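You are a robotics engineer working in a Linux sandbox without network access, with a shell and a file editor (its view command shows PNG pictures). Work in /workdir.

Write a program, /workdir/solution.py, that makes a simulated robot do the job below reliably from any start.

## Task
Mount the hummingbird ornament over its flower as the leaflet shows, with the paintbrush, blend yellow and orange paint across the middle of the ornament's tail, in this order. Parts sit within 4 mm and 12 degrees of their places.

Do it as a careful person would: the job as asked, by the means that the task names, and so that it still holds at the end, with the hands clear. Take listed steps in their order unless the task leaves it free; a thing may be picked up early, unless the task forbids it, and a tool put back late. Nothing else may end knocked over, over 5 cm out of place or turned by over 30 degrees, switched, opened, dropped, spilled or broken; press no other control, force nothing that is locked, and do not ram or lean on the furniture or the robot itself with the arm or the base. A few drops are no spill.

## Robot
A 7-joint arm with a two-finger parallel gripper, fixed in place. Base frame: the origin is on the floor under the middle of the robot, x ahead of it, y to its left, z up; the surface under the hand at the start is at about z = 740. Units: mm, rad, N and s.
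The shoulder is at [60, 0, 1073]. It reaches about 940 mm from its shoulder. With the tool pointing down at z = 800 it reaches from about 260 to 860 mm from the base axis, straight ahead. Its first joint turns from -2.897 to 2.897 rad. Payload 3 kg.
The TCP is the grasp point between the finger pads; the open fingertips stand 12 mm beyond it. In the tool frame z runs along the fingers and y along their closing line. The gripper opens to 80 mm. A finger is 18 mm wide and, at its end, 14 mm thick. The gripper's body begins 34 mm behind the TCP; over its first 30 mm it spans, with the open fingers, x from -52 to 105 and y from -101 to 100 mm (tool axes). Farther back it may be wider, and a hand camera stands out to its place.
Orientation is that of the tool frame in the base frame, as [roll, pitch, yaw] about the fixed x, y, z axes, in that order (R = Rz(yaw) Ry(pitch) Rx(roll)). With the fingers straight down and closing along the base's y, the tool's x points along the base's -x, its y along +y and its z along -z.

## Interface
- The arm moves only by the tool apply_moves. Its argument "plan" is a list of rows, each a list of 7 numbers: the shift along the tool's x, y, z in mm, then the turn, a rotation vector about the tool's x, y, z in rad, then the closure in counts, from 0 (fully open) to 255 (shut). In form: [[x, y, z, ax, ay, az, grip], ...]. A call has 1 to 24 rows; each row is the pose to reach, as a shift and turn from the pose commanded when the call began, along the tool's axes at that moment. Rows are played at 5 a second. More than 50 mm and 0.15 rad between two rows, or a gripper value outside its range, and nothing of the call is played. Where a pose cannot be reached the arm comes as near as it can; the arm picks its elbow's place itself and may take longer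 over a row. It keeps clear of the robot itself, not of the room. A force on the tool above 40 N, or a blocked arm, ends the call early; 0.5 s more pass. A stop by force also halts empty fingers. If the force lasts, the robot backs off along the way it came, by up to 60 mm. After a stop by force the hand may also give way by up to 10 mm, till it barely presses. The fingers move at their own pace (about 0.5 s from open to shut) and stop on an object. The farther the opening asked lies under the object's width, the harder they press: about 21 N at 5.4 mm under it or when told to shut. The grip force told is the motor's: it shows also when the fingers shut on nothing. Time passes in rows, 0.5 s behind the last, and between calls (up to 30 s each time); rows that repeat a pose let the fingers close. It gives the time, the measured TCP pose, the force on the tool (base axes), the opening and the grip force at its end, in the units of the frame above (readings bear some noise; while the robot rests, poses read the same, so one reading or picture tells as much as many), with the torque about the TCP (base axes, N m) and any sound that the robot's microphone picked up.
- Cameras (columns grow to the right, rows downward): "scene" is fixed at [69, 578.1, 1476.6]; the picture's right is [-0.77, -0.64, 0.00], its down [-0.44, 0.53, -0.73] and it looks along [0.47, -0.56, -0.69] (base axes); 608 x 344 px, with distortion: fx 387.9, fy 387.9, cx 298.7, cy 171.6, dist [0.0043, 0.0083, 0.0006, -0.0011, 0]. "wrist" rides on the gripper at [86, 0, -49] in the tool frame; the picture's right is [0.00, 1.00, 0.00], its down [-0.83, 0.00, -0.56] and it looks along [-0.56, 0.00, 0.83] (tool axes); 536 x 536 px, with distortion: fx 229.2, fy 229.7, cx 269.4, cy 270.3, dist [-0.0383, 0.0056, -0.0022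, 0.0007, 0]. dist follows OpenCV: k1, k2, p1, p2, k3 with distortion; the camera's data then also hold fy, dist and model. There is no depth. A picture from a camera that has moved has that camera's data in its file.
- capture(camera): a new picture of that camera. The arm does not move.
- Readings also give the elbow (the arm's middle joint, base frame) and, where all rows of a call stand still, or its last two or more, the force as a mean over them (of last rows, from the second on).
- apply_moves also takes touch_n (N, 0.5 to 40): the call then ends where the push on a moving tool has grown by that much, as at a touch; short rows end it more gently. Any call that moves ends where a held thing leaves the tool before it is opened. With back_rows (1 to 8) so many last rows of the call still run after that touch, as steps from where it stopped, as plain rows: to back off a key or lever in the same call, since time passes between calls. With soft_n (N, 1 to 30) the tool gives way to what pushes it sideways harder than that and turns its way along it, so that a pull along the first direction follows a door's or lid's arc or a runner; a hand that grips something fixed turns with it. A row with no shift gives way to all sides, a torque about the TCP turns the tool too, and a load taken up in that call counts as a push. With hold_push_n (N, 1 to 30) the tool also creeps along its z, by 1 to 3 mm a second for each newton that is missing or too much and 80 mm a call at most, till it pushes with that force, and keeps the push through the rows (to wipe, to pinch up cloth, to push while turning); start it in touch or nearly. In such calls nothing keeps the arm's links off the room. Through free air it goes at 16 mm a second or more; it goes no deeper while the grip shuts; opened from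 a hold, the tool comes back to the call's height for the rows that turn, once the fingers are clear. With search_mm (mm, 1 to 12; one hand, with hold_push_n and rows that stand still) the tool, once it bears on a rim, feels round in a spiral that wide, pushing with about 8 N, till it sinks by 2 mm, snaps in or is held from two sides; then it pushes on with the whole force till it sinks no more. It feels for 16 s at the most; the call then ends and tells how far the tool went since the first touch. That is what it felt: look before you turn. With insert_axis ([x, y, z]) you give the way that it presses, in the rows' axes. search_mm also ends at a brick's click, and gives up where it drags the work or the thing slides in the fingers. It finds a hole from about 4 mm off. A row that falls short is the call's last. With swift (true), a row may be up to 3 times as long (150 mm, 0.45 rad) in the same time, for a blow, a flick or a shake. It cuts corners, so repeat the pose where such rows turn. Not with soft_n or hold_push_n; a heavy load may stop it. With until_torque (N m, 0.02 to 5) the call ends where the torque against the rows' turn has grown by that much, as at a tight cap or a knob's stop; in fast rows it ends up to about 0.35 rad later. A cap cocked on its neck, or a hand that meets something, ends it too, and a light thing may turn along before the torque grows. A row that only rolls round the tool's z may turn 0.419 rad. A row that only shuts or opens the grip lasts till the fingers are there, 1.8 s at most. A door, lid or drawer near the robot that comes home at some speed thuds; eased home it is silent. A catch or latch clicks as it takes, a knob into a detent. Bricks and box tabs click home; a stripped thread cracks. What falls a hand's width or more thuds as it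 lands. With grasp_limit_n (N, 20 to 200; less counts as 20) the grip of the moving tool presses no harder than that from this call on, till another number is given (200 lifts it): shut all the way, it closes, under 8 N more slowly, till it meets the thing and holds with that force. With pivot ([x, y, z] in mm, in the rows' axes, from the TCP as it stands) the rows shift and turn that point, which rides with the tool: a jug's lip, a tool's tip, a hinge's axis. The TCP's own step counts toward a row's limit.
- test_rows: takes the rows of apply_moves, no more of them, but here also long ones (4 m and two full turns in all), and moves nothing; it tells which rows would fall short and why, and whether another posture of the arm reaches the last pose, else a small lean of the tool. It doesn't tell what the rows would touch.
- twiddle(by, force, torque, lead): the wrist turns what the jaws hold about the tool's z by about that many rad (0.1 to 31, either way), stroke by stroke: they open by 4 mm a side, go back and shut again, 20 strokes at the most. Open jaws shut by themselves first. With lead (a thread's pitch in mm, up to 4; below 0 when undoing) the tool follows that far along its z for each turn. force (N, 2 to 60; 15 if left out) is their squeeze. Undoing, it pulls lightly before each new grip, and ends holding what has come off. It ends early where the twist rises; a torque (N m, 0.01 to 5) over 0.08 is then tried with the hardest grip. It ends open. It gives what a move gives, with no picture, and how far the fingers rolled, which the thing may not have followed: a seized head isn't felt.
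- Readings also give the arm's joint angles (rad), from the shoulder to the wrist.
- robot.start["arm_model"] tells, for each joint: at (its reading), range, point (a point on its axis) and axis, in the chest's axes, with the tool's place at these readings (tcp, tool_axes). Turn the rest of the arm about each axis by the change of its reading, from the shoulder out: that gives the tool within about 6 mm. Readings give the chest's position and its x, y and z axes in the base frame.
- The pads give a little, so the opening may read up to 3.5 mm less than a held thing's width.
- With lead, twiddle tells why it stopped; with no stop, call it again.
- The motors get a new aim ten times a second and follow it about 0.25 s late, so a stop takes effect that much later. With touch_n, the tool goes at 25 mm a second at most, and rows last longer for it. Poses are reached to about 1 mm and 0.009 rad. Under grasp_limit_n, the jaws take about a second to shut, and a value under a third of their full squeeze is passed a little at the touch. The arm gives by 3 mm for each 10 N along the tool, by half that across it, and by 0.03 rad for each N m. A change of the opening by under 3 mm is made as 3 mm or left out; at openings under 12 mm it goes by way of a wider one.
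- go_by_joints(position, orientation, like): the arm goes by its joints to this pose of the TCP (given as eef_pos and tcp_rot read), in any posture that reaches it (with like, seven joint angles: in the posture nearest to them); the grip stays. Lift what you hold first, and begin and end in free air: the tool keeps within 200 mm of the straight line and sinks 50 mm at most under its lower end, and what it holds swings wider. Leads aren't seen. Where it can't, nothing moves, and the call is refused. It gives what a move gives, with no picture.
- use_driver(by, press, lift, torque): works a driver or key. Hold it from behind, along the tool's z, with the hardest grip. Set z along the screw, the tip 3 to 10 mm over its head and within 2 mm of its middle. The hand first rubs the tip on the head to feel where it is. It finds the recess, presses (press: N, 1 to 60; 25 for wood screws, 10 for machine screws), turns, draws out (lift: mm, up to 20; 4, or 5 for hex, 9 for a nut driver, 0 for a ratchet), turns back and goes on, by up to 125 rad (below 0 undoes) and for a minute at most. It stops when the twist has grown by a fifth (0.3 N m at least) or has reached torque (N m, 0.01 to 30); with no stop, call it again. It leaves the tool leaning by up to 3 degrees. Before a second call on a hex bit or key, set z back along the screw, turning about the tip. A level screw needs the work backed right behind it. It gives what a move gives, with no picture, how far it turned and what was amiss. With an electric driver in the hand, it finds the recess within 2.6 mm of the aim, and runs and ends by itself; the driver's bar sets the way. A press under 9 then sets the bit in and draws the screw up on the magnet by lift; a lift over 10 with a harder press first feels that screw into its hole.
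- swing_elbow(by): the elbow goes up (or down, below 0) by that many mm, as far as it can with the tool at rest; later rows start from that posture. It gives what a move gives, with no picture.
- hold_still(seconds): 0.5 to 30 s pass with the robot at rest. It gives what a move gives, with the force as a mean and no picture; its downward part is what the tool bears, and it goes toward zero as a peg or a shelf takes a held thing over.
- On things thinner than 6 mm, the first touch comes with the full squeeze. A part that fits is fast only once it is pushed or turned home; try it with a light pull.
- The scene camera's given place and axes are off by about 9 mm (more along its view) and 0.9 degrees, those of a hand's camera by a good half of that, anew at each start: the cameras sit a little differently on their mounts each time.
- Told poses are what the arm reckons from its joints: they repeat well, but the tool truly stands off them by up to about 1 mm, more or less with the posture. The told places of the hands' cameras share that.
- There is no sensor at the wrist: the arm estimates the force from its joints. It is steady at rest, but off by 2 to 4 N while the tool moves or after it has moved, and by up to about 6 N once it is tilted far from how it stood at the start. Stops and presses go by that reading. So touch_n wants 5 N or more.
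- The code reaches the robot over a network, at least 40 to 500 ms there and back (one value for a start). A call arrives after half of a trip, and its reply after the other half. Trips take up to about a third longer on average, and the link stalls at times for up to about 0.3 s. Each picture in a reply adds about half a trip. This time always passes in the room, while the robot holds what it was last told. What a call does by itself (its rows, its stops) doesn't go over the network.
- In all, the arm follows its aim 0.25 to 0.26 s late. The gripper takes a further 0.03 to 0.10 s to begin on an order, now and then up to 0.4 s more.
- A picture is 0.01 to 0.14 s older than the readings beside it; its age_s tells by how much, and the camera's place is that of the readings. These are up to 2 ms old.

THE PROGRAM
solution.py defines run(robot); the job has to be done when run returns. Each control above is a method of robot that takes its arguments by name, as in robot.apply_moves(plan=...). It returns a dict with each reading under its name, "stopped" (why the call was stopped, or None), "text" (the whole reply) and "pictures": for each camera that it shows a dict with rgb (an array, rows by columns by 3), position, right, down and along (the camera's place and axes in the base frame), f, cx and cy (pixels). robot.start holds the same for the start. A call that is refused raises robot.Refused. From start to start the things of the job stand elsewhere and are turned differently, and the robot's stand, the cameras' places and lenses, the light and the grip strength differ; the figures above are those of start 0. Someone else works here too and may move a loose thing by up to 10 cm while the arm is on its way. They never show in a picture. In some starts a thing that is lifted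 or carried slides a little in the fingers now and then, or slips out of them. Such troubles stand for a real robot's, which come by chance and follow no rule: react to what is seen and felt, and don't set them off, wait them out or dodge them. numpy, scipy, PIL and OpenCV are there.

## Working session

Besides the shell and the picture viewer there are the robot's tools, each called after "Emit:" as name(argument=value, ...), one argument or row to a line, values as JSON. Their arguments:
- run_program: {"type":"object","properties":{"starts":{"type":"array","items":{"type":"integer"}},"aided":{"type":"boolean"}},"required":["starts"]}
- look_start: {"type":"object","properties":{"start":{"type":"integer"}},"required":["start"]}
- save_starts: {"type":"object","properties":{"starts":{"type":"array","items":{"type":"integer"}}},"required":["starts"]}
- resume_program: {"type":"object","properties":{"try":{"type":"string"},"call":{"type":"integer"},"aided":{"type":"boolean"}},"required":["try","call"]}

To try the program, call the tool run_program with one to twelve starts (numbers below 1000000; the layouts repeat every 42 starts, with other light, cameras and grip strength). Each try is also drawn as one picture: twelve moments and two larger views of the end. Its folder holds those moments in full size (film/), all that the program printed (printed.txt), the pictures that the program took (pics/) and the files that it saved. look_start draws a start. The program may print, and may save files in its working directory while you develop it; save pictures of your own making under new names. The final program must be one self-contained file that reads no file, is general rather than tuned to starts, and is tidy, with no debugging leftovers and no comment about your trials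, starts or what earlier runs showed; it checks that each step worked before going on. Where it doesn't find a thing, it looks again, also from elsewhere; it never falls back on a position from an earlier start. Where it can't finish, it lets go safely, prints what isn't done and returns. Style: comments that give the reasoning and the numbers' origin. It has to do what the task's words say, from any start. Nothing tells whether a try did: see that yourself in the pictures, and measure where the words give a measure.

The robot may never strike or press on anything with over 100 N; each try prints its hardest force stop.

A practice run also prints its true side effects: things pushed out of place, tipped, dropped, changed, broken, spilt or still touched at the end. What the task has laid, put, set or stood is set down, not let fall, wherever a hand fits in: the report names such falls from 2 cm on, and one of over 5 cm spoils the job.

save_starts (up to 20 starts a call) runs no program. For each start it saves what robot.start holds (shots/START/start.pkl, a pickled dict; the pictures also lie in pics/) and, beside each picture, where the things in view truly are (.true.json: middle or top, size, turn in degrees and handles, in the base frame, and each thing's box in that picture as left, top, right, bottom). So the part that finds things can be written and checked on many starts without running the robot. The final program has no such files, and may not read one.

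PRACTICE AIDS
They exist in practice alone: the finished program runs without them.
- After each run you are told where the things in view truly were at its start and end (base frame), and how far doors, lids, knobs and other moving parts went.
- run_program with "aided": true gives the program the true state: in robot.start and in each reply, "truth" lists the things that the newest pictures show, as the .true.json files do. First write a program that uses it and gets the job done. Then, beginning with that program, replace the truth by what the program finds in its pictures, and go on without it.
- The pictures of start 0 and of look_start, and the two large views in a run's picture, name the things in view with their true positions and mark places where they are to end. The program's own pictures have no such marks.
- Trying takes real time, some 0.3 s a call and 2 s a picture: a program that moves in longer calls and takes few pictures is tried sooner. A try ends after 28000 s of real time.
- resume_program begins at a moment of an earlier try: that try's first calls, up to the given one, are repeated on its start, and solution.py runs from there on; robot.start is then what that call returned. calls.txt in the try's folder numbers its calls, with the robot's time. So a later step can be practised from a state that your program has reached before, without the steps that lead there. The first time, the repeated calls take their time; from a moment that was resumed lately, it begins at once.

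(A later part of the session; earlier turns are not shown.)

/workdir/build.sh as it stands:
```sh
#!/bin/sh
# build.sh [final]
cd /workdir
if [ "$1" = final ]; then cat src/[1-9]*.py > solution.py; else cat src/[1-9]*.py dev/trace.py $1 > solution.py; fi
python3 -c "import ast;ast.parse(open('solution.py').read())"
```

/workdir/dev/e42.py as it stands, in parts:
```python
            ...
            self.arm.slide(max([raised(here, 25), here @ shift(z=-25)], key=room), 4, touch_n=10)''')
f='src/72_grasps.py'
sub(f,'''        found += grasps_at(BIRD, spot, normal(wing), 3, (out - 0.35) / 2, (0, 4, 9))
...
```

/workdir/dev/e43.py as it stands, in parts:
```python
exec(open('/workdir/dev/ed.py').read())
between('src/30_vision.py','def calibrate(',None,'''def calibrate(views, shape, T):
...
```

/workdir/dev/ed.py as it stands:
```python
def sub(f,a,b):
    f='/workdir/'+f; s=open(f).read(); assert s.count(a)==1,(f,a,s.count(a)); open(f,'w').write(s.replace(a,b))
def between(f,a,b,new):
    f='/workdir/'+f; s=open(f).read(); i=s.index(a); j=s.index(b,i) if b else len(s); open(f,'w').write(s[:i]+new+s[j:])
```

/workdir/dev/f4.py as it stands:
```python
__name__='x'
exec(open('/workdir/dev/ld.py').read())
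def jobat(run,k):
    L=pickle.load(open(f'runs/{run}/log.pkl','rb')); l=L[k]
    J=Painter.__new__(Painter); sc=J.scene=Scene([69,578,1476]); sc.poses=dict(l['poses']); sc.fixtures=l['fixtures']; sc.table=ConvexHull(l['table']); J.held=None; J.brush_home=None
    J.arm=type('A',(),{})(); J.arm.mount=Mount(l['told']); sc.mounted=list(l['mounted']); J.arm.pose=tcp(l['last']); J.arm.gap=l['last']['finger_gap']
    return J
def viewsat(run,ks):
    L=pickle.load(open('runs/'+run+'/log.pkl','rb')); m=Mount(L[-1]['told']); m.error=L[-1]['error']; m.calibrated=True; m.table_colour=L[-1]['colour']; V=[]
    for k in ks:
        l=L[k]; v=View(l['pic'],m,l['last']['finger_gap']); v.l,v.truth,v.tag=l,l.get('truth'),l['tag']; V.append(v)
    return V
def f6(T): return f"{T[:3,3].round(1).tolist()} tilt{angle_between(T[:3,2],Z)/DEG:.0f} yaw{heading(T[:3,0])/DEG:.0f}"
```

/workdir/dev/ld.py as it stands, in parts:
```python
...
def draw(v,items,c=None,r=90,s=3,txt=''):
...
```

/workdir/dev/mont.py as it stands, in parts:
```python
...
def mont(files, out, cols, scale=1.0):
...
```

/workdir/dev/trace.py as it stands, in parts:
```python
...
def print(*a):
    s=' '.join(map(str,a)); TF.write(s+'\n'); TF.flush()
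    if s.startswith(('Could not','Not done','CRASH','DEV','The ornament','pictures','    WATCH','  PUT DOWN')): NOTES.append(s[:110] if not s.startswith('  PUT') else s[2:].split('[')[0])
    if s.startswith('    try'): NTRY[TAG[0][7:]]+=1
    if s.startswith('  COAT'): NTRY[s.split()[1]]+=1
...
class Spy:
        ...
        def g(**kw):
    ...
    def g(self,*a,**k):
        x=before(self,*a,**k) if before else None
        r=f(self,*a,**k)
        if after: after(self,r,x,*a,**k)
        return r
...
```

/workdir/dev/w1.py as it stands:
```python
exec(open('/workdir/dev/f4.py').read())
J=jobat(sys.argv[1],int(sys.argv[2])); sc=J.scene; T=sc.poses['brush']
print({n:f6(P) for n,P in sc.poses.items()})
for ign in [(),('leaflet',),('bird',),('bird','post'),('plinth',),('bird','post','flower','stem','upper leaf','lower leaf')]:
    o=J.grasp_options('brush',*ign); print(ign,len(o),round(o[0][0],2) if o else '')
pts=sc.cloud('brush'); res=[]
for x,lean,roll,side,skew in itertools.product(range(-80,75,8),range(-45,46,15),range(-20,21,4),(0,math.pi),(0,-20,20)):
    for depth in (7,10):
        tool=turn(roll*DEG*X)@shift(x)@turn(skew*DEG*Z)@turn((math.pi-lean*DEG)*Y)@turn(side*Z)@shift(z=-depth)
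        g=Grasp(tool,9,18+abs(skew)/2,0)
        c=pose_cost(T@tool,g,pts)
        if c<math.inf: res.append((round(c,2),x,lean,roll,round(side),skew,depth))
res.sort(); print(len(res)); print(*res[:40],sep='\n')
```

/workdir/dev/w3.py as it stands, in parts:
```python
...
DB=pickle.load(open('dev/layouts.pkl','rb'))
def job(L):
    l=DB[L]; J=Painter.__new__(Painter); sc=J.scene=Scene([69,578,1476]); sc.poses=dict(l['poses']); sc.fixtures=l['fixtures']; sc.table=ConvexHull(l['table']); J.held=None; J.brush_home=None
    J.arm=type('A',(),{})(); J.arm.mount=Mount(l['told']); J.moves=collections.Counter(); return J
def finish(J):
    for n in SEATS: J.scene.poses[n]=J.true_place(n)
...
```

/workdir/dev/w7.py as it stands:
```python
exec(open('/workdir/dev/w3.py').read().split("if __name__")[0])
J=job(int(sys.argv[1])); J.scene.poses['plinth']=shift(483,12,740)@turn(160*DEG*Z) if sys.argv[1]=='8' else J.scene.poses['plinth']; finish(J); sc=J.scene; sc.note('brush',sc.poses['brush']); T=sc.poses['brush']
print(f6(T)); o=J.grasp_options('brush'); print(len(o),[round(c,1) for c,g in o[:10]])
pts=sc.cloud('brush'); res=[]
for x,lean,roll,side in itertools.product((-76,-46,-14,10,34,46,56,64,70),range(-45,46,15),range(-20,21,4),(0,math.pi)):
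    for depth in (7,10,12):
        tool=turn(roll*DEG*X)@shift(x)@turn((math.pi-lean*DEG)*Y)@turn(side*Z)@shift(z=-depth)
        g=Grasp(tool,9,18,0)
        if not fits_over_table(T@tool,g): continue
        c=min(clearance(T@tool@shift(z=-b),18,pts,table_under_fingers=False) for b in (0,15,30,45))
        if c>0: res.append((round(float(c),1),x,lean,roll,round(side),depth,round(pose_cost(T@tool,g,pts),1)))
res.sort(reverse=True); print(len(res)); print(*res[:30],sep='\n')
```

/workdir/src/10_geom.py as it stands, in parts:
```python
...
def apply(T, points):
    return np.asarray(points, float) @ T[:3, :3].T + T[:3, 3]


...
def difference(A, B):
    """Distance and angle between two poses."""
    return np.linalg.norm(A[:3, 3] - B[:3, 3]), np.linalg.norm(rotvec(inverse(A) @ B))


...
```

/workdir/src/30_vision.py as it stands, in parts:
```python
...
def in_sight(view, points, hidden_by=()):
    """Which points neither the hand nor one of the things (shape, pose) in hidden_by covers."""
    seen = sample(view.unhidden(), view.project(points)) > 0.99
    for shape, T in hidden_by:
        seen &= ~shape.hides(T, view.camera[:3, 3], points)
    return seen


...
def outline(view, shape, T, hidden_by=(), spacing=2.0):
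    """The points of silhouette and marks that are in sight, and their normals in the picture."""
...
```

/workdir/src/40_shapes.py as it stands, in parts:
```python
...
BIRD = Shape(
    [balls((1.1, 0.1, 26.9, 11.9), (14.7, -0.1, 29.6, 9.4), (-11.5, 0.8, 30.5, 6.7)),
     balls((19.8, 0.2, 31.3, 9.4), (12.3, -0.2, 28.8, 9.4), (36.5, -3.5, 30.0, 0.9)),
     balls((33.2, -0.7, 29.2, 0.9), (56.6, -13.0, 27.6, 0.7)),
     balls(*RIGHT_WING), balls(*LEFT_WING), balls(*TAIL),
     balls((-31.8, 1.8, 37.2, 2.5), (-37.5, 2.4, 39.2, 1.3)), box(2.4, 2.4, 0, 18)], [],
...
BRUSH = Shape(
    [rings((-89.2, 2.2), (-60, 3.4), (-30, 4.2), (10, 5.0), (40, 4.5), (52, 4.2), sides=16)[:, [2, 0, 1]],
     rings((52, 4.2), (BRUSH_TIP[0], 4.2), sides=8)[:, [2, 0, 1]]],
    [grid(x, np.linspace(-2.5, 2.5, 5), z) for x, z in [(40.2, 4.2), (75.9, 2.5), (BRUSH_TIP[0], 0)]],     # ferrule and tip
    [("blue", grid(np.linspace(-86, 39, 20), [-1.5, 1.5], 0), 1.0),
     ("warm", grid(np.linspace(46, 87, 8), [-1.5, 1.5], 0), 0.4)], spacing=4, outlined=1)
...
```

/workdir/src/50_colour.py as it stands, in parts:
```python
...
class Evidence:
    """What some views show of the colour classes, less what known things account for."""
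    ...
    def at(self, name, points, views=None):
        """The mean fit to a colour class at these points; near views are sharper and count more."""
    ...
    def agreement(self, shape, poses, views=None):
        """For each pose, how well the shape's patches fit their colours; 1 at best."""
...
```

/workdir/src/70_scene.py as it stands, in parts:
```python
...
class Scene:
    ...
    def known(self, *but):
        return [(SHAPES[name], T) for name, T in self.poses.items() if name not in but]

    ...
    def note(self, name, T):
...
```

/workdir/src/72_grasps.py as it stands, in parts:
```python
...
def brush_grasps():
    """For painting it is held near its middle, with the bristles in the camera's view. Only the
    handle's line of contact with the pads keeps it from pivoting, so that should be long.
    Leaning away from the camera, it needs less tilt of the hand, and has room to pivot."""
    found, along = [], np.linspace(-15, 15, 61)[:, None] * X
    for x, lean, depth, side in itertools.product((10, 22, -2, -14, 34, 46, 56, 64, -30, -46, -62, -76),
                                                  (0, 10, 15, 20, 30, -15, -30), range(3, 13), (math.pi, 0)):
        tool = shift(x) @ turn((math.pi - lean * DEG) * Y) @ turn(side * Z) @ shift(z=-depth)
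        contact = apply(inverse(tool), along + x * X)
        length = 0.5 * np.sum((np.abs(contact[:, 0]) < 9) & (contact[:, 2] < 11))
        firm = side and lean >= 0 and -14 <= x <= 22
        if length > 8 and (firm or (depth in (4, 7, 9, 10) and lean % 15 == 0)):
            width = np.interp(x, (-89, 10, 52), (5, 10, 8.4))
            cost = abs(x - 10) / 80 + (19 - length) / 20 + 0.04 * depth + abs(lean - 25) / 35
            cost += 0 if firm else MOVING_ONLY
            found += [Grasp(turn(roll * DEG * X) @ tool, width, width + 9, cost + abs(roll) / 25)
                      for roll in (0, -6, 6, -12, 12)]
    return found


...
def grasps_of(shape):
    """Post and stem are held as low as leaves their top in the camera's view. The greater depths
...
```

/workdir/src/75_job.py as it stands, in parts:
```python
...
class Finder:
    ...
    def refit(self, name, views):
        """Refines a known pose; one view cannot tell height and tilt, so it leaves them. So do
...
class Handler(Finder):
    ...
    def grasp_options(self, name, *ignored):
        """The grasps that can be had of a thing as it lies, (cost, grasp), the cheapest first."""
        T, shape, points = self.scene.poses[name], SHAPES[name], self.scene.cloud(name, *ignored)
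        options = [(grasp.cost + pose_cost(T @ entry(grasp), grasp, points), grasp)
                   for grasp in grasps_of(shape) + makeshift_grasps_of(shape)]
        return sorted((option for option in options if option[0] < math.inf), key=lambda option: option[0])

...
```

```bash
cd /workdir && python3 - <<'E'
exec(open('dev/ed.py').read())
sub('src/72_grasps.py','''        firm = side and lean >= 0 and -14 <= x <= 22
        if length > 8 and (firm or (depth in (4, 7, 9, 10) and lean % 15 == 0)):''','''        firm = side and lean >= 0 and -14 <= x <= 22 and length > 8
        if firm or (depth in (4, 7, 9, 10, 11) and lean % 15 == 0):''')
E
python3 dev/w7.py 8 | head -2; python3 dev/w7.py 7 | head -2;  python3 dev/w1.py 032_start428 84 | sed -n 2p; python3 - <<'E'
exec(open('/workdir/dev/w3.py').read().split("if __name__")[0])
print(len(grasps_of(BRUSH)))
for L in sorted(DB):
    J=job(L); finish(J); J.scene.note('brush',J.scene.poses['brush']); t=time.time(); o=J.grasp_options('brush'); f=[c for c,g in o if g.cost<3]
    print(L,len(o),round(o[0][0],1),len(f),round(time.time()-t,1),end=' | ')
E
```

```text
[693.9, 44.2, 744.4] tilt2 yaw-97
29 [np.float64(2.5), np.float64(5.1), np.float64(5.2), np.float64(5.3), np.float64(5.3), np.float64(5.4), np.float64(5.4), np.float64(5.4), np.float64(5.4), np.float64(5.5)]
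[522.2, 68.2, 744.4] tilt1 yaw76
16 [np.float64(5.5), np.float64(5.6), np.float64(5.6), np.float64(5.7), np.float64(5.8), np.float64(5.8), np.float64(16.2), np.float64(16.4), np.float64(16.4), np.float64(16.5)]
() 4 5.8
3600
0 220 1.6 30 6.4 | 1 984 0.7 196 12.2 | 2 702 1.3 72 7.6 | 3 181 2.5 10 1.5 | 4 93 1.4 8 0.6 | 5 699 1.0 106 8.5 | 6 1019 1.0 221 10.0 | 7 16 5.5 0 0.6 | 8 7 5.8 0 0.8 | 9 134 1.0 22 1.0 | 10 682 1.9 21 9.5 | 11 451 0.8 236 8.2 | 14 211 1.0 85 6.1 | 17 184 1.1 21 1.2 | 24 659 1.2 52 6.4 | 27 86 1.1 21 0.7 | 30 14 5.0 0 2.6 | 31 173 1.2 22 1.0 | 32 816 2.2 54 8.4 | 33 91 4.5 0 1.8 | 36 186 4.5 0 1.8 | 38 660 1.0 131 8.0 | 39 275 1.8 28 4.8 | 40 137 2.9 6 1.1 | 
```

```bash
cd /workdir && ./build.sh && ls -la --time-style=full-iso runs/032_*/trace.txt | awk '{print $7,$9}'
```

```text
03:41:00.711034561 runs/032_start420/trace.txt
03:37:41.687027287 runs/032_start423/trace.txt
03:37:40.103027229 runs/032_start425/trace.txt
03:47:05.259047885 runs/032_start426/trace.txt
03:39:35.259031438 runs/032_start428/trace.txt
03:43:45.423040582 runs/032_start430/trace.txt
03:40:52.043034245 runs/032_start49/trace.txt
03:37:43.847027366 runs/032_start95/trace.txt
```

Emit:
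run_program(
  starts=[428,432,433,435,436,438,439,440,441,442],
  aided=true,
)

```text
start 428: the program did not end by itself; ended at 70 s after 40 calls; force stops 0; side effects: none; picture: runs/033_start428/film.png
truly, at the start (base frame, mm): slate plinth middle [483.0, 12.0, 750.0], turned 160.0 degrees; oak post middle [694.0, 247.0, 789.0], turned -84.0 degrees; flower stem middle [699.0, 198.0, 778.0], turned -84.0 degrees; clay leaf middle [575.0, 157.0, 746.0], turned -51.0 degrees; clay leaf middle [625.0, -21.0, 746.0], turned -38.0 degrees; clay flower middle [571.0, 407.0, 755.0], turned -146.0 degrees; hummingbird ornament middle [443.0, 229.0, 758.0], turned 134.0 degrees; paintbrush middle [694.0, 45.0, 745.0], turned -97.0 degrees; paint dish middle [598.0, -163.0, 745.0], turned 8.0 degrees
truly, at the end (base frame, mm): slate plinth middle [419.0, 72.0, 750.0], turned 158.0 degrees; oak post middle [694.0, 247.0, 789.0], turned -84.0 degrees; flower stem middle [699.0, 198.0, 778.0], turned -84.0 degrees; clay leaf middle [575.0, 157.0, 746.0], turned -51.0 degrees; clay leaf middle [625.0, -21.0, 746.0], turned -38.0 degrees; clay flower middle [571.0, 407.0, 755.0], turned -146.0 degrees; hummingbird ornament middle [443.0, 229.0, 758.0], turned 134.0 degrees; paintbrush middle [694.0, 45.0, 745.0], turned -97.0 degrees; brush rest middle [620.0, -280.0, 750.0], turned 0.0 degrees; paint dish middle [598.0, -163.0, 745.0], turned 8.0 degrees

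start 432: the program ran to its end; ended at 887 s after 339 calls; force stops 0; side effects: none; picture: runs/033_start432/film.png
truly, at the start (base frame, mm): slate plinth middle [658.0, 145.0, 750.0], turned -85.0 degrees; oak post middle [644.0, 376.0, 789.0], turned -99.0 degrees; flower stem middle [636.0, 326.0, 778.0], turned -99.0 degrees; clay leaf middle [439.0, 416.0, 746.0], turned -27.0 degrees; clay leaf middle [553.0, 49.0, 746.0], turned 110.0 degrees; clay flower middle [529.0, 211.0, 755.0], turned -50.0 degrees; hummingbird ornament middle [676.0, 500.0, 771.0], turned -136.0 degrees; paintbrush middle [555.0, -105.0, 753.0], turned -82.0 degrees; drying block middle [648.0, 400.0, 749.0], turned -99.0 degrees
truly, at the end (base frame, mm): slate plinth middle [658.0, 145.0, 750.0], turned -85.0 degrees; oak post middle [661.0, 180.0, 789.0], turned -85.0 degrees; clay leaf middle [655.0, 94.0, 766.0], turned -85.0 degrees; clay leaf middle [632.0, 113.0, 778.0], turned -175.0 degrees; clay flower middle [653.0, 114.0, 815.0], turned -85.0 degrees; hummingbird ornament middle [663.0, 173.0, 849.0], turned -85.0 degrees; paintbrush middle [556.0, -105.0, 751.0], turned -82.0 degrees; leaflet middle [857.0, 125.0, 873.0], turned -85.0 degrees; paint dish middle [552.0, -75.0, 745.0], turned 6.0 degrees; drying block middle [648.0, 400.0, 749.0], turned -99.0 degrees; brush rest middle [620.0, -180.0, 750.0], turned 0.0 degrees
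    WATCH moved upper leaf 84 | Could not mount the upper leaf: the upper leaf is not where it was. | PUT DOWN brush #319  | The ornament is mounted and its tail painted. | pictures 118 real 2097 robot 885.9 {'post': 1, 'stem': 1, 'lower leaf': 3, 'upper leaf': 1, 'flower': 2, 'bird': 11, 'yellow': 1, 'orange': 2} FINAL flow 0.6 t0 orna 0.6 t0 l2 2.2 t5

start 433: the program ran to its end; ended at 851 s after 343 calls; force stops 0; side effects: none; picture: runs/033_start433/film.png
truly, at the start (base frame, mm): slate plinth middle [496.0, 158.0, 750.0], turned 52.0 degrees; oak post middle [716.0, 258.0, 789.0], turned -100.0 degrees; flower stem middle [707.0, 209.0, 778.0], turned -100.0 degrees; clay leaf middle [527.0, 325.0, 746.0], turned 68.0 degrees; clay leaf middle [634.0, 40.0, 746.0], turned 9.0 degrees; clay flower middle [767.0, 65.0, 755.0], turned -55.0 degrees; hummingbird ornament middle [876.0, 385.0, 758.0], turned 27.0 degrees; paintbrush middle [542.0, -115.0, 745.0], turned -79.0 degrees
truly, at the end (base frame, mm): slate plinth middle [496.0, 158.0, 750.0], turned 52.0 degrees; oak post middle [470.0, 134.0, 789.0], turned -38.0 degrees; clay leaf middle [533.0, 195.0, 766.0], turned 53.0 degrees; clay leaf middle [538.0, 165.0, 778.0], turned -37.0 degrees; clay flower middle [522.0, 177.0, 815.0], turned -37.0 degrees; hummingbird ornament middle [474.0, 141.0, 849.0], turned 52.0 degrees; paintbrush middle [544.0, -114.0, 745.0], turned -79.0 degrees; drying block middle [719.0, 281.0, 749.0], turned -100.0 degrees
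PUT DOWN bird #169  | PUT DOWN brush #284  | Could not check the ornament: the bird does not sit in its place. | The ornament is mounted and its tail painted. | pictures 120 real 1892 robot 849.8 {'post': 1, 'stem': 3, 'lower leaf': 1, 'upper leaf': 1, 'flower': 2, 'bird': 2, 'yellow': 1, 'orange': 2} FINAL flow 0.8 t0 orna 0.1 t0 l2 1.7 t5

start 435: the program ran to its end; ended at 754 s after 307 calls; force stops 0; side effects: none; picture: runs/033_start435/film.png
truly, at the start (base frame, mm): slate plinth middle [486.0, 106.0, 750.0], turned 170.0 degrees; oak post middle [560.0, 271.0, 789.0], turned -91.0 degrees; flower stem middle [559.0, 221.0, 778.0], turned -91.0 degrees; clay leaf middle [409.0, 271.0, 746.0], turned -65.0 degrees; clay leaf middle [688.0, 159.0, 746.0], turned -52.0 degrees; clay flower middle [427.0, 505.0, 755.0], turned 40.0 degrees; hummingbird ornament middle [612.0, 427.0, 758.0], turned -41.0 degrees; paintbrush middle [493.0, -34.0, 745.0], turned 46.0 degrees; drying block middle [560.0, 296.0, 749.0], turned -91.0 degrees
truly, at the end (base frame, mm): slate plinth middle [486.0, 106.0, 750.0], turned 170.0 degrees; oak post middle [519.0, 95.0, 789.0], turned -100.0 degrees; clay leaf middle [436.0, 123.0, 766.0], turned 170.0 degrees; clay leaf middle [461.0, 141.0, 778.0], turned 79.0 degrees; clay flower middle [457.0, 121.0, 815.0], turned -11.0 degrees; hummingbird ornament middle [511.0, 94.0, 849.0], turned 169.0 degrees; paintbrush middle [492.0, -34.0, 745.0], turned 61.0 degrees; paint dish middle [589.0, -44.0, 745.0], turned -9.0 degrees; drying block middle [560.0, 296.0, 749.0], turned -91.0 degrees; brush rest middle [570.0, -180.0, 750.0], turned 0.0 degrees
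PUT DOWN brush #201  | PUT DOWN brush #286  | The ornament is mounted and its tail painted. | pictures 103 real 1796 robot 754.2 {'post': 1, 'stem': 1, 'lower leaf': 1, 'upper leaf': 1, 'flower': 2, 'bird': 1, 'yellow': 1, 'orange': 2} FINAL flow 1.7 t0 orna 0.6 t0 l2 2.6 t5

start 436: the program ran to its end; ended at 634 s after 258 calls; force stops 0; side effects: none; picture: runs/033_start436/film.png
truly, at the start (base frame, mm): slate plinth middle [703.0, 71.0, 750.0], turned 71.0 degrees; oak post middle [657.0, 329.0, 789.0], turned -109.0 degrees; flower stem middle [641.0, 281.0, 778.0], turned -109.0 degrees; clay leaf middle [456.0, 196.0, 746.0], turned 106.0 degrees; clay leaf middle [462.0, 62.0, 746.0], turned -102.0 degrees; clay flower middle [581.0, 106.0, 755.0], turned 161.0 degrees; hummingbird ornament middle [616.0, 442.0, 758.0], turned 98.0 degrees; paintbrush middle [703.0, -134.0, 753.0], turned -29.0 degrees; paint dish middle [700.0, -110.0, 745.0], turned 5.0 degrees; brush rest middle [620.0, -230.0, 750.0], turned 0.0 degrees
truly, at the end (base frame, mm): slate plinth middle [703.0, 71.0, 750.0], turned 71.0 degrees; oak post middle [687.0, 40.0, 789.0], turned -109.0 degrees; clay leaf middle [741.0, 91.0, 778.0], turned -19.0 degrees; clay leaf middle [727.0, 118.0, 766.0], turned 71.0 degrees; clay flower middle [721.0, 98.0, 815.0], turned 161.0 degrees; hummingbird ornament middle [688.0, 48.0, 849.0], turned 71.0 degrees; paintbrush middle [704.0, -136.0, 753.0], turned -30.0 degrees; leaflet middle [913.0, 30.0, 873.0], turned -93.0 degrees; paint dish middle [698.0, -106.0, 745.0], turned 2.0 degrees; drying block middle [665.0, 353.0, 749.0], turned -109.0 degrees; brush rest middle [620.0, -230.0, 750.0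], turned 0.0 degrees
PUT DOWN brush #234  | The ornament is mounted and its tail painted. | pictures 93 real 1523 robot 633.1 {'post': 1, 'stem': 1, 'lower leaf': 1, 'upper leaf': 1, 'flower': 1, 'bird': 1, 'yellow': 1, 'orange': 2} FINAL flow 0.5 t0 orna 0.5 t0 l2 2.1 t5

start 438: the program did not end by itself; ended at 50 s after 28 calls; force stops 0; side effects: none; picture: runs/033_start438/film.png
truly, at the start (base frame, mm): slate plinth middle [482.0, 146.0, 750.0], turned -43.0 degrees; oak post middle [732.0, 337.0, 789.0], turned -79.0 degrees; flower stem middle [742.0, 288.0, 778.0], turned -79.0 degrees; clay leaf middle [415.0, 311.0, 746.0], turned -13.0 degrees; clay leaf middle [772.0, 171.0, 746.0], turned -177.0 degrees; clay flower middle [565.0, 284.0, 755.0], turned 166.0 degrees; hummingbird ornament middle [564.0, 437.0, 758.0], turned 150.0 degrees; paintbrush middle [476.0, -178.0, 745.0], turned -107.0 degrees
truly, at the end (base frame, mm): slate plinth middle [482.0, 146.0, 750.0], turned -43.0 degrees; oak post middle [732.0, 337.0, 789.0], turned -79.0 degrees; flower stem middle [742.0, 288.0, 778.0], turned -79.0 degrees; clay leaf middle [415.0, 311.0, 746.0], turned -13.0 degrees; clay leaf middle [772.0, 171.0, 746.0], turned -177.0 degrees; clay flower middle [565.0, 284.0, 755.0], turned 166.0 degrees; hummingbird ornament middle [564.0, 437.0, 758.0], turned 150.0 degrees; paintbrush middle [476.0, -178.0, 745.0], turned -107.0 degrees; paint dish middle [689.0, 49.0, 745.0], turned 16.0 degrees; drying block middle [728.0, 361.0, 749.0], turned -79.0 degrees; brush rest middle [620.0, -180.0, 750.0], turned 0.0 degrees; leaflet middle [924.0, 116.0, 873.0], turned -89.0 degrees

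start 439: the program ran to its end; ended at 672 s after 293 calls; force stops 0; side effects: none; picture: runs/033_start439/film.png
truly, at the start (base frame, mm): slate plinth middle [597.0, 81.0, 750.0], turned -106.0 degrees; oak post middle [605.0, 301.0, 789.0], turned -86.0 degrees; flower stem middle [609.0, 251.0, 778.0], turned -86.0 degrees; clay leaf middle [397.0, 247.0, 746.0], turned 162.0 degrees; clay leaf middle [474.0, 307.0, 746.0], turned -91.0 degrees; clay flower middle [576.0, 492.0, 755.0], turned 53.0 degrees; hummingbird ornament middle [732.0, 488.0, 758.0], turned -2.0 degrees; paintbrush middle [375.0, 95.0, 745.0], turned -88.0 degrees; paint dish middle [536.0, -114.0, 745.0], turned -1.0 degrees; brush rest middle [570.0, -230.0, 750.0], turned 0.0 degrees
truly, at the end (base frame, mm): slate plinth middle [597.0, 81.0, 750.0], turned -106.0 degrees; oak post middle [611.0, 113.0, 789.0], turned -106.0 degrees; clay leaf middle [560.0, 59.0, 778.0], turned 164.0 degrees; clay leaf middle [575.0, 33.0, 766.0], turned -106.0 degrees; clay flower middle [580.0, 54.0, 815.0], turned -106.0 degrees; hummingbird ornament middle [611.0, 105.0, 849.0], turned -106.0 degrees; paintbrush middle [375.0, 95.0, 745.0], turned -88.0 degrees; paint dish middle [534.0, -109.0, 745.0], turned -2.0 degrees; leaflet middle [826.0, 150.0, 873.0], turned -95.0 degrees; drying block middle [603.0, 327.0, 749.0], turned -86.0 degrees; brush rest middle [570.0, -230.0, 750.0], turned 0.0 degrees
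PUT DOWN brush #275  | The ornament is mounted and its tail painted. | pictures 104 real 1721 robot 672.0 {'post': 1, 'stem': 1, 'lower leaf': 1, 'upper leaf': 1, 'flower': 2, 'bird': 8, 'yellow': 1, 'orange': 1} FINAL flow 1.0 t0 orna 0.2 t0 l2 2.2 t5

start 440: the program ran to its end; ended at 663 s after 265 calls; force stops 0; side effects: none; picture: runs/033_start440/film.png
truly, at the start (base frame, mm): slate plinth middle [646.0, 113.0, 750.0], turned -174.0 degrees; oak post middle [697.0, 370.0, 789.0], turned -90.0 degrees; flower stem middle [697.0, 320.0, 778.0], turned -90.0 degrees; clay leaf middle [599.0, 555.0, 746.0], turned 43.0 degrees; clay leaf middle [503.0, 147.0, 746.0], turned -33.0 degrees; clay flower middle [680.0, 237.0, 755.0], turned -138.0 degrees; hummingbird ornament middle [498.0, 399.0, 758.0], turned -170.0 degrees; paintbrush middle [497.0, -221.0, 745.0], turned 113.0 degrees; brush rest middle [620.0, -180.0, 750.0], turned 0.0 degrees; paint dish middle [725.0, -64.0, 745.0], turned 2.0 degrees
truly, at the end (base frame, mm): slate plinth middle [646.0, 113.0, 750.0], turned -174.0 degrees; oak post middle [681.0, 111.0, 789.0], turned -84.0 degrees; clay leaf middle [594.0, 115.0, 766.0], turned -173.0 degrees; clay leaf middle [612.0, 139.0, 778.0], turned 96.0 degrees; clay flower middle [615.0, 118.0, 815.0], turned 96.0 degrees; hummingbird ornament middle [674.0, 108.0, 849.0], turned -174.0 degrees; paintbrush middle [497.0, -221.0, 745.0], turned 114.0 degrees; paint dish middle [726.0, -59.0, 745.0], turned 1.0 degrees; leaflet middle [909.0, 152.0, 873.0], turned -92.0 degrees; brush rest middle [620.0, -180.0, 750.0], turned 0.0 degrees; drying block middle [697.0, 395.0, 749.0], turned -90.0 degrees
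PUT DOWN brush #246  | The ornament is mounted and its tail painted. | pictures 94 real 1679 robot 662.6 {'post': 1, 'stem': 1, 'lower leaf': 1, 'upper leaf': 1, 'flower': 1, 'bird': 1, 'yellow': 1, 'orange': 2} FINAL flow 0.7 t0 orna 1.0 t0 l2 2.1 t5

start 441: the program ran to its end; ended at 673 s after 280 calls; force stops 0; side effects: none; picture: runs/033_start441/film.png
truly, at the start (base frame, mm): slate plinth middle [721.0, 65.0, 750.0], turned 38.0 degrees; oak post middle [758.0, 249.0, 789.0], turned -95.0 degrees; flower stem middle [754.0, 199.0, 778.0], turned -95.0 degrees; clay leaf middle [584.0, 502.0, 746.0], turned -138.0 degrees; clay leaf middle [657.0, 379.0, 746.0], turned -11.0 degrees; clay flower middle [554.0, 132.0, 755.0], turned 38.0 degrees; hummingbird ornament middle [546.0, 261.0, 758.0], turned 164.0 degrees; paintbrush middle [539.0, -206.0, 745.0], turned 40.0 degrees; paint dish middle [704.0, -106.0, 745.0], turned -4.0 degrees; drying block middle [761.0, 274.0, 749.0], turned -95.0 degrees; brush rest middle [670.0, -230.0, 750.0], turned 0.0 degrees
truly, at the end (base frame, mm): slate plinth middle [721.0, 65.0, 750.0], turned 38.0 degrees; oak post middle [691.0, 48.0, 789.0], turned -142.0 degrees; clay leaf middle [767.0, 91.0, 766.0], turned 39.0 degrees; clay leaf middle [764.0, 61.0, 778.0], turned -51.0 degrees; clay flower middle [751.0, 77.0, 815.0], turned 38.0 degrees; hummingbird ornament middle [696.0, 54.0, 849.0], turned 38.0 degrees; paintbrush middle [539.0, -204.0, 745.0], turned 40.0 degrees; paint dish middle [701.0, -106.0, 745.0], turned -3.0 degrees; leaflet middle [948.0, 147.0, 873.0], turned -93.0 degrees; drying block middle [761.0, 274.0, 749.0], turned -95.0 degrees; brush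 rest middle [670.0, -230.0, 750.0], turned 0.0 degrees
PUT DOWN brush #258  | The ornament is mounted and its tail painted. | pictures 96 real 1612 robot 672.9 {'post': 2, 'stem': 1, 'lower leaf': 1, 'upper leaf': 1, 'flower': 1, 'bird': 1, 'yellow': 1, 'orange': 2} FINAL flow 1.0 t0 orna 0.6 t0 l2 2.3 t5

start 442: the program ran to its end; ended at 644 s after 267 calls; force stops 0; side effects: none; picture: runs/033_start442/film.png
truly, at the start (base frame, mm): slate plinth middle [635.0, -8.0, 750.0], turned 103.0 degrees; oak post middle [629.0, 213.0, 789.0], turned -77.0 degrees; flower stem middle [640.0, 164.0, 778.0], turned -77.0 degrees; clay leaf middle [578.0, 411.0, 746.0], turned -5.0 degrees; clay leaf middle [521.0, 338.0, 746.0], turned -7.0 degrees; clay flower middle [473.0, 180.0, 755.0], turned -84.0 degrees; hummingbird ornament middle [726.0, 357.0, 758.0], turned 129.0 degrees; paintbrush middle [486.0, -388.0, 745.0], turned 102.0 degrees; paint dish middle [538.0, -199.0, 745.0], turned -21.0 degrees; drying block middle [624.0, 237.0, 749.0], turned -77.0 degrees; leaflet middle [843.0, -50.0, 873.0], turned -83.0 degrees; brush rest middle [570.0, -330.0, 750.0], turned 0.0 degrees
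truly, at the end (base frame, mm): slate plinth middle [635.0, -8.0, 750.0], turned 103.0 degrees; oak post middle [638.0, -43.0, 789.0], turned -167.0 degrees; clay leaf middle [631.0, 45.0, 766.0], turned 103.0 degrees; clay leaf middle [656.0, 29.0, 778.0], turned 13.0 degrees; clay flower middle [636.0, 25.0, 815.0], turned -77.0 degrees; hummingbird ornament middle [410.0, 178.0, 762.0], turned -29.0 degrees; paintbrush middle [486.0, -388.0, 745.0], turned 102.0 degrees; leaflet middle [843.0, -50.0, 873.0], turned -83.0 degrees; paint dish middle [538.0, -199.0, 745.0], turned -21.0 degrees; drying block middle [624.0, 237.0, 749.0], turned -77.0 degrees; brush rest middle [570.0, -330.0, 750.0], turned 0.0 degrees
PUT DOWN bird #163  | Could not mount the bird: the bird is not where it was. | Could not mount the bird: the bird is not where it was. | Could not mount the bird: the bird is not where it was. | Could not mount the bird: the bird is not where it was. | Could not mount the bird: the bird is not where it was. | Could not mount the bird: the bird is not where it was. | Could not mount the bird: the bird is not where it was. | Could not mount the bird: the bird is not where it was. | Could not mount the bird: the bird is not where it was. | Could not mount the bird: the bird is not where it was. | Not done: mount the bird; paint the tail yellow; paint the tail orange; check the ornament | pictures 93 real 1528 robot 643.8 {'post': 1, 'stem': 1, 'lower leaf': 1, 'upper leaf': 1, 'flower': 2} FINAL flow 1.0 t0 orna 321.9 t61 l2 1.7 t5
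```

```bash
cd /workdir && for s in 428 438; do echo == $s; ls -la runs/033_start$s; cat runs/033_start$s/printed.txt | tail -5; cat runs/033_start$s/trace.txt | tail -5; tail -3 runs/033_start$s/calls.txt; done; dmesg 2>/dev/null | tail -8; free -m
```

```text
== 428
total 1540
drwxr-xr-x  4 agent agent    4096 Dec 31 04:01 .
drwxr-xr-x 83 agent agent    4096 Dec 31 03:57 ..
-rw-r--r--  1 agent agent     786 Jan  1  1970 calls.txt
drwxr-xr-x  2 agent agent    4096 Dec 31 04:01 film
-rw-r--r--  1 agent agent 1410335 Jan  1  1970 film.png
drwxr-xr-x  2 agent agent    4096 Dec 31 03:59 pics
-rw-r--r--  1 agent agent       0 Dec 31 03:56 printed.txt
-rw-r--r--  1 agent agent  135985 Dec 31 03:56 solution.py
-rw-r--r--  1 agent agent      99 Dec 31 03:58 trace.txt
  overview p 0
Could not find the things: the hand camera could not be calibrated.
  overview p 13
38 67.0 s capture
39 69.3 s apply_moves
40 69.5 s capture
== 438
total 1264
drwxr-xr-x  4 agent agent    4096 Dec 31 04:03 .
drwxr-xr-x 83 agent agent    4096 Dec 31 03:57 ..
-rw-r--r--  1 agent agent     543 Jan  1  1970 calls.txt
drwxr-xr-x  2 agent agent    4096 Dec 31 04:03 film
-rw-r--r--  1 agent agent 1127540 Jan  1  1970 film.png
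drwxr-xr-x  2 agent agent    4096 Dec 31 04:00 pics
-rw-r--r--  1 agent agent       0 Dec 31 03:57 printed.txt
-rw-r--r--  1 agent agent  135985 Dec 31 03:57 solution.py
-rw-r--r--  1 agent agent      15 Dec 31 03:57 trace.txt
  overview p 0
26 47.6 s capture
27 50.0 s apply_moves
28 50.2 s capture
               total        used        free      shared  buff/cache   available
Mem:            3984         288        3773          13          93        3696
Swap:              0           0           0
```

```bash
cd /workdir && awk '/found bird/,0' runs/033_start442/trace.txt | cut -c1-170 | head -50
```

```text
found bird p58 [726.0, 359.0, 759.0] tilt 51 truth d[0.2, 1.5, 0.8] yaw129.0 tilt51 z[685.0, 830.0]
  take bird #156 at [4.8, -27.6, 52.4] z [-0.5, 0.65, -0.57] y [0.0, 0.66, 0.75]
    #162 1 {'grasp_limit_n': 25.0} -> z791.9 gap3.5 F[2.4, -2.1, 1.6] 
  PUT DOWN bird #163 [431.15, 196.66, 741.15] [-2.6, -25.7, 0.6]
    grip p61 q0.87 [-1.0, 0.9] -1.0 truth d[0.9, 0.1, 1.0] yaw0.0 tilt25 z[749.0, 856.0]
    #167 18 {'touch_n': 5.5} -> z792.8 gap3.2 F[-1.2, -0.1, 0.7] stopped in row 17: the force on the tool changed by as much as was ask
found bird p63 [410.0, 178.0, 762.0] tilt 62 truth d[-0.1, -0.2, -0.5] yaw-29.0 tilt61 z[696.0, 827.0]
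  take bird #173 at [4.3, 30.5, 49.1] z [-0.77, -0.53, -0.36] y [-0.01, -0.55, 0.84]
Could not mount the bird: the bird is not where it was.
found bird p66 [410.0, 178.0, 762.0] tilt 62 truth d[0.2, -0.1, -0.3] yaw-29.0 tilt61 z[696.0, 827.0]
  take bird #183 at [4.3, 30.5, 49.1] z [-0.77, -0.53, -0.36] y [-0.01, -0.55, 0.84]
Could not mount the bird: the bird is not where it was.
found bird p69 [410.0, 178.0, 763.0] tilt 63 truth d[-0.2, -0.2, 0.7] yaw-29.0 tilt61 z[696.0, 827.0]
  take bird #192 at [4.3, 30.5, 49.1] z [-0.77, -0.53, -0.36] y [-0.01, -0.55, 0.84]
Could not mount the bird: the bird is not where it was.
found bird p72 [410.0, 178.0, 762.0] tilt 62 truth d[0.3, -0.1, -0.3] yaw-29.0 tilt61 z[696.0, 827.0]
  take bird #202 at [4.3, 30.5, 49.1] z [-0.77, -0.53, -0.36] y [-0.01, -0.55, 0.84]
Could not mount the bird: the bird is not where it was.
found bird p75 [410.0, 178.0, 762.0] tilt 62 truth d[0.1, 0.1, -0.3] yaw-29.0 tilt61 z[696.0, 827.0]
  take bird #212 at [4.3, 30.5, 49.1] z [-0.77, -0.53, -0.36] y [-0.01, -0.55, 0.84]
Could not mount the bird: the bird is not where it was.
found bird p78 [410.0, 178.0, 762.0] tilt 62 truth d[0.1, -0.2, -0.2] yaw-29.0 tilt61 z[696.0, 827.0]
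  take bird #221 at [4.3, 30.5, 49.1] z [-0.77, -0.53, -0.36] y [-0.01, -0.55, 0.84]
Could not mount the bird: the bird is not where it was.
found bird p81 [410.0, 178.0, 762.0] tilt 62 truth d[0.2, -0.1, -0.0] yaw-29.0 tilt61 z[696.0, 827.0]
  take bird #231 at [4.3, 30.5, 49.1] z [-0.77, -0.53, -0.36] y [-0.01, -0.55, 0.84]
Could not mount the bird: the bird is not where it was.
found bird p84 [410.0, 178.0, 762.0] tilt 62 truth d[0.0, -0.3, -0.2] yaw-29.0 tilt61 z[696.0, 827.0]
  take bird #240 at [4.3, 30.5, 49.1] z [-0.77, -0.53, -0.36] y [-0.01, -0.55, 0.84]
Could not mount the bird: the bird is not where it was.
found bird p87 [410.0, 178.0, 762.0] tilt 62 truth d[0.4, -0.0, -0.3] yaw-29.0 tilt61 z[696.0, 827.0]
  take bird #250 at [4.3, 30.5, 49.1] z [-0.77, -0.53, -0.36] y [-0.01, -0.55, 0.84]
Could not mount the bird: the bird is not where it was.
found bird p90 [410.0, 178.0, 762.0] tilt 62 truth d[0.1, -0.1, -0.5] yaw-29.0 tilt61 z[696.0, 827.0]
  take bird #259 at [4.3, 30.5, 49.1] z [-0.77, -0.53, -0.36] y [-0.01, -0.55, 0.84]
Could not mount the bird: the bird is not where it was.
Not done: mount the bird; paint the tail yellow; paint the tail orange; check the ornament
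pictures 93 real 1528 robot 643.8
```

```bash
cd /workdir && cat > dev/w8.py <<'E'
exec(open('/workdir/dev/f4.py').read())
J=jobat('033_start442',64); v=viewsat('033_start442',[64])[0]
T0=J.scene.poses['bird']; T,q=J.refit('bird',[v]); ev=Evidence([v],J.scene.known('bird'))
print(q,difference(T,T0),'agree',ev.agreement(BIRD,T0,[v]),'vis',in_sight(v,apply(T0,BIRD.patches[0][1])).mean(),len(outline(v,BIRD,T0)[0]))
for n,p,w in BIRD.patches: print(n,ev.at(n,apply(T0,p)).round(1))
mont([draw(v,[],c=(268,268),r=268,s=1.1),draw(v,[(BIRD,T0),(BIRD,T)],c=(268,268),r=268,s=1.1)],'dev/a.png',2,1)
E
python3 dev/w8.py
```

```text
0.47076350919963694 (np.float64(1.4783467047208174), np.float64(0.0005362462508181169)) agree 0.23188407959759647 vis 1.0 354
thing [0.3 0.3 0.3 0.3 0.3 0.3 0.3 0.3 0.3 0.3 0.3 0.3 0.3 0.3 0.3 0.3 0.3 0.3 0.3 0.3 0.3 0.3 0.3 0.3 0.3 0.3 0.3 0.3 0.3 0.3 0.3 0.3 0.3 0.3 0.3 0.3 0.3 0.3 0.3 0.3]
dark [0.  0.2 0.3 0.  0.  0.  0.  0.  0. ]
warm [0.  0.2 0.3 0.3 0.3 0.3]
```

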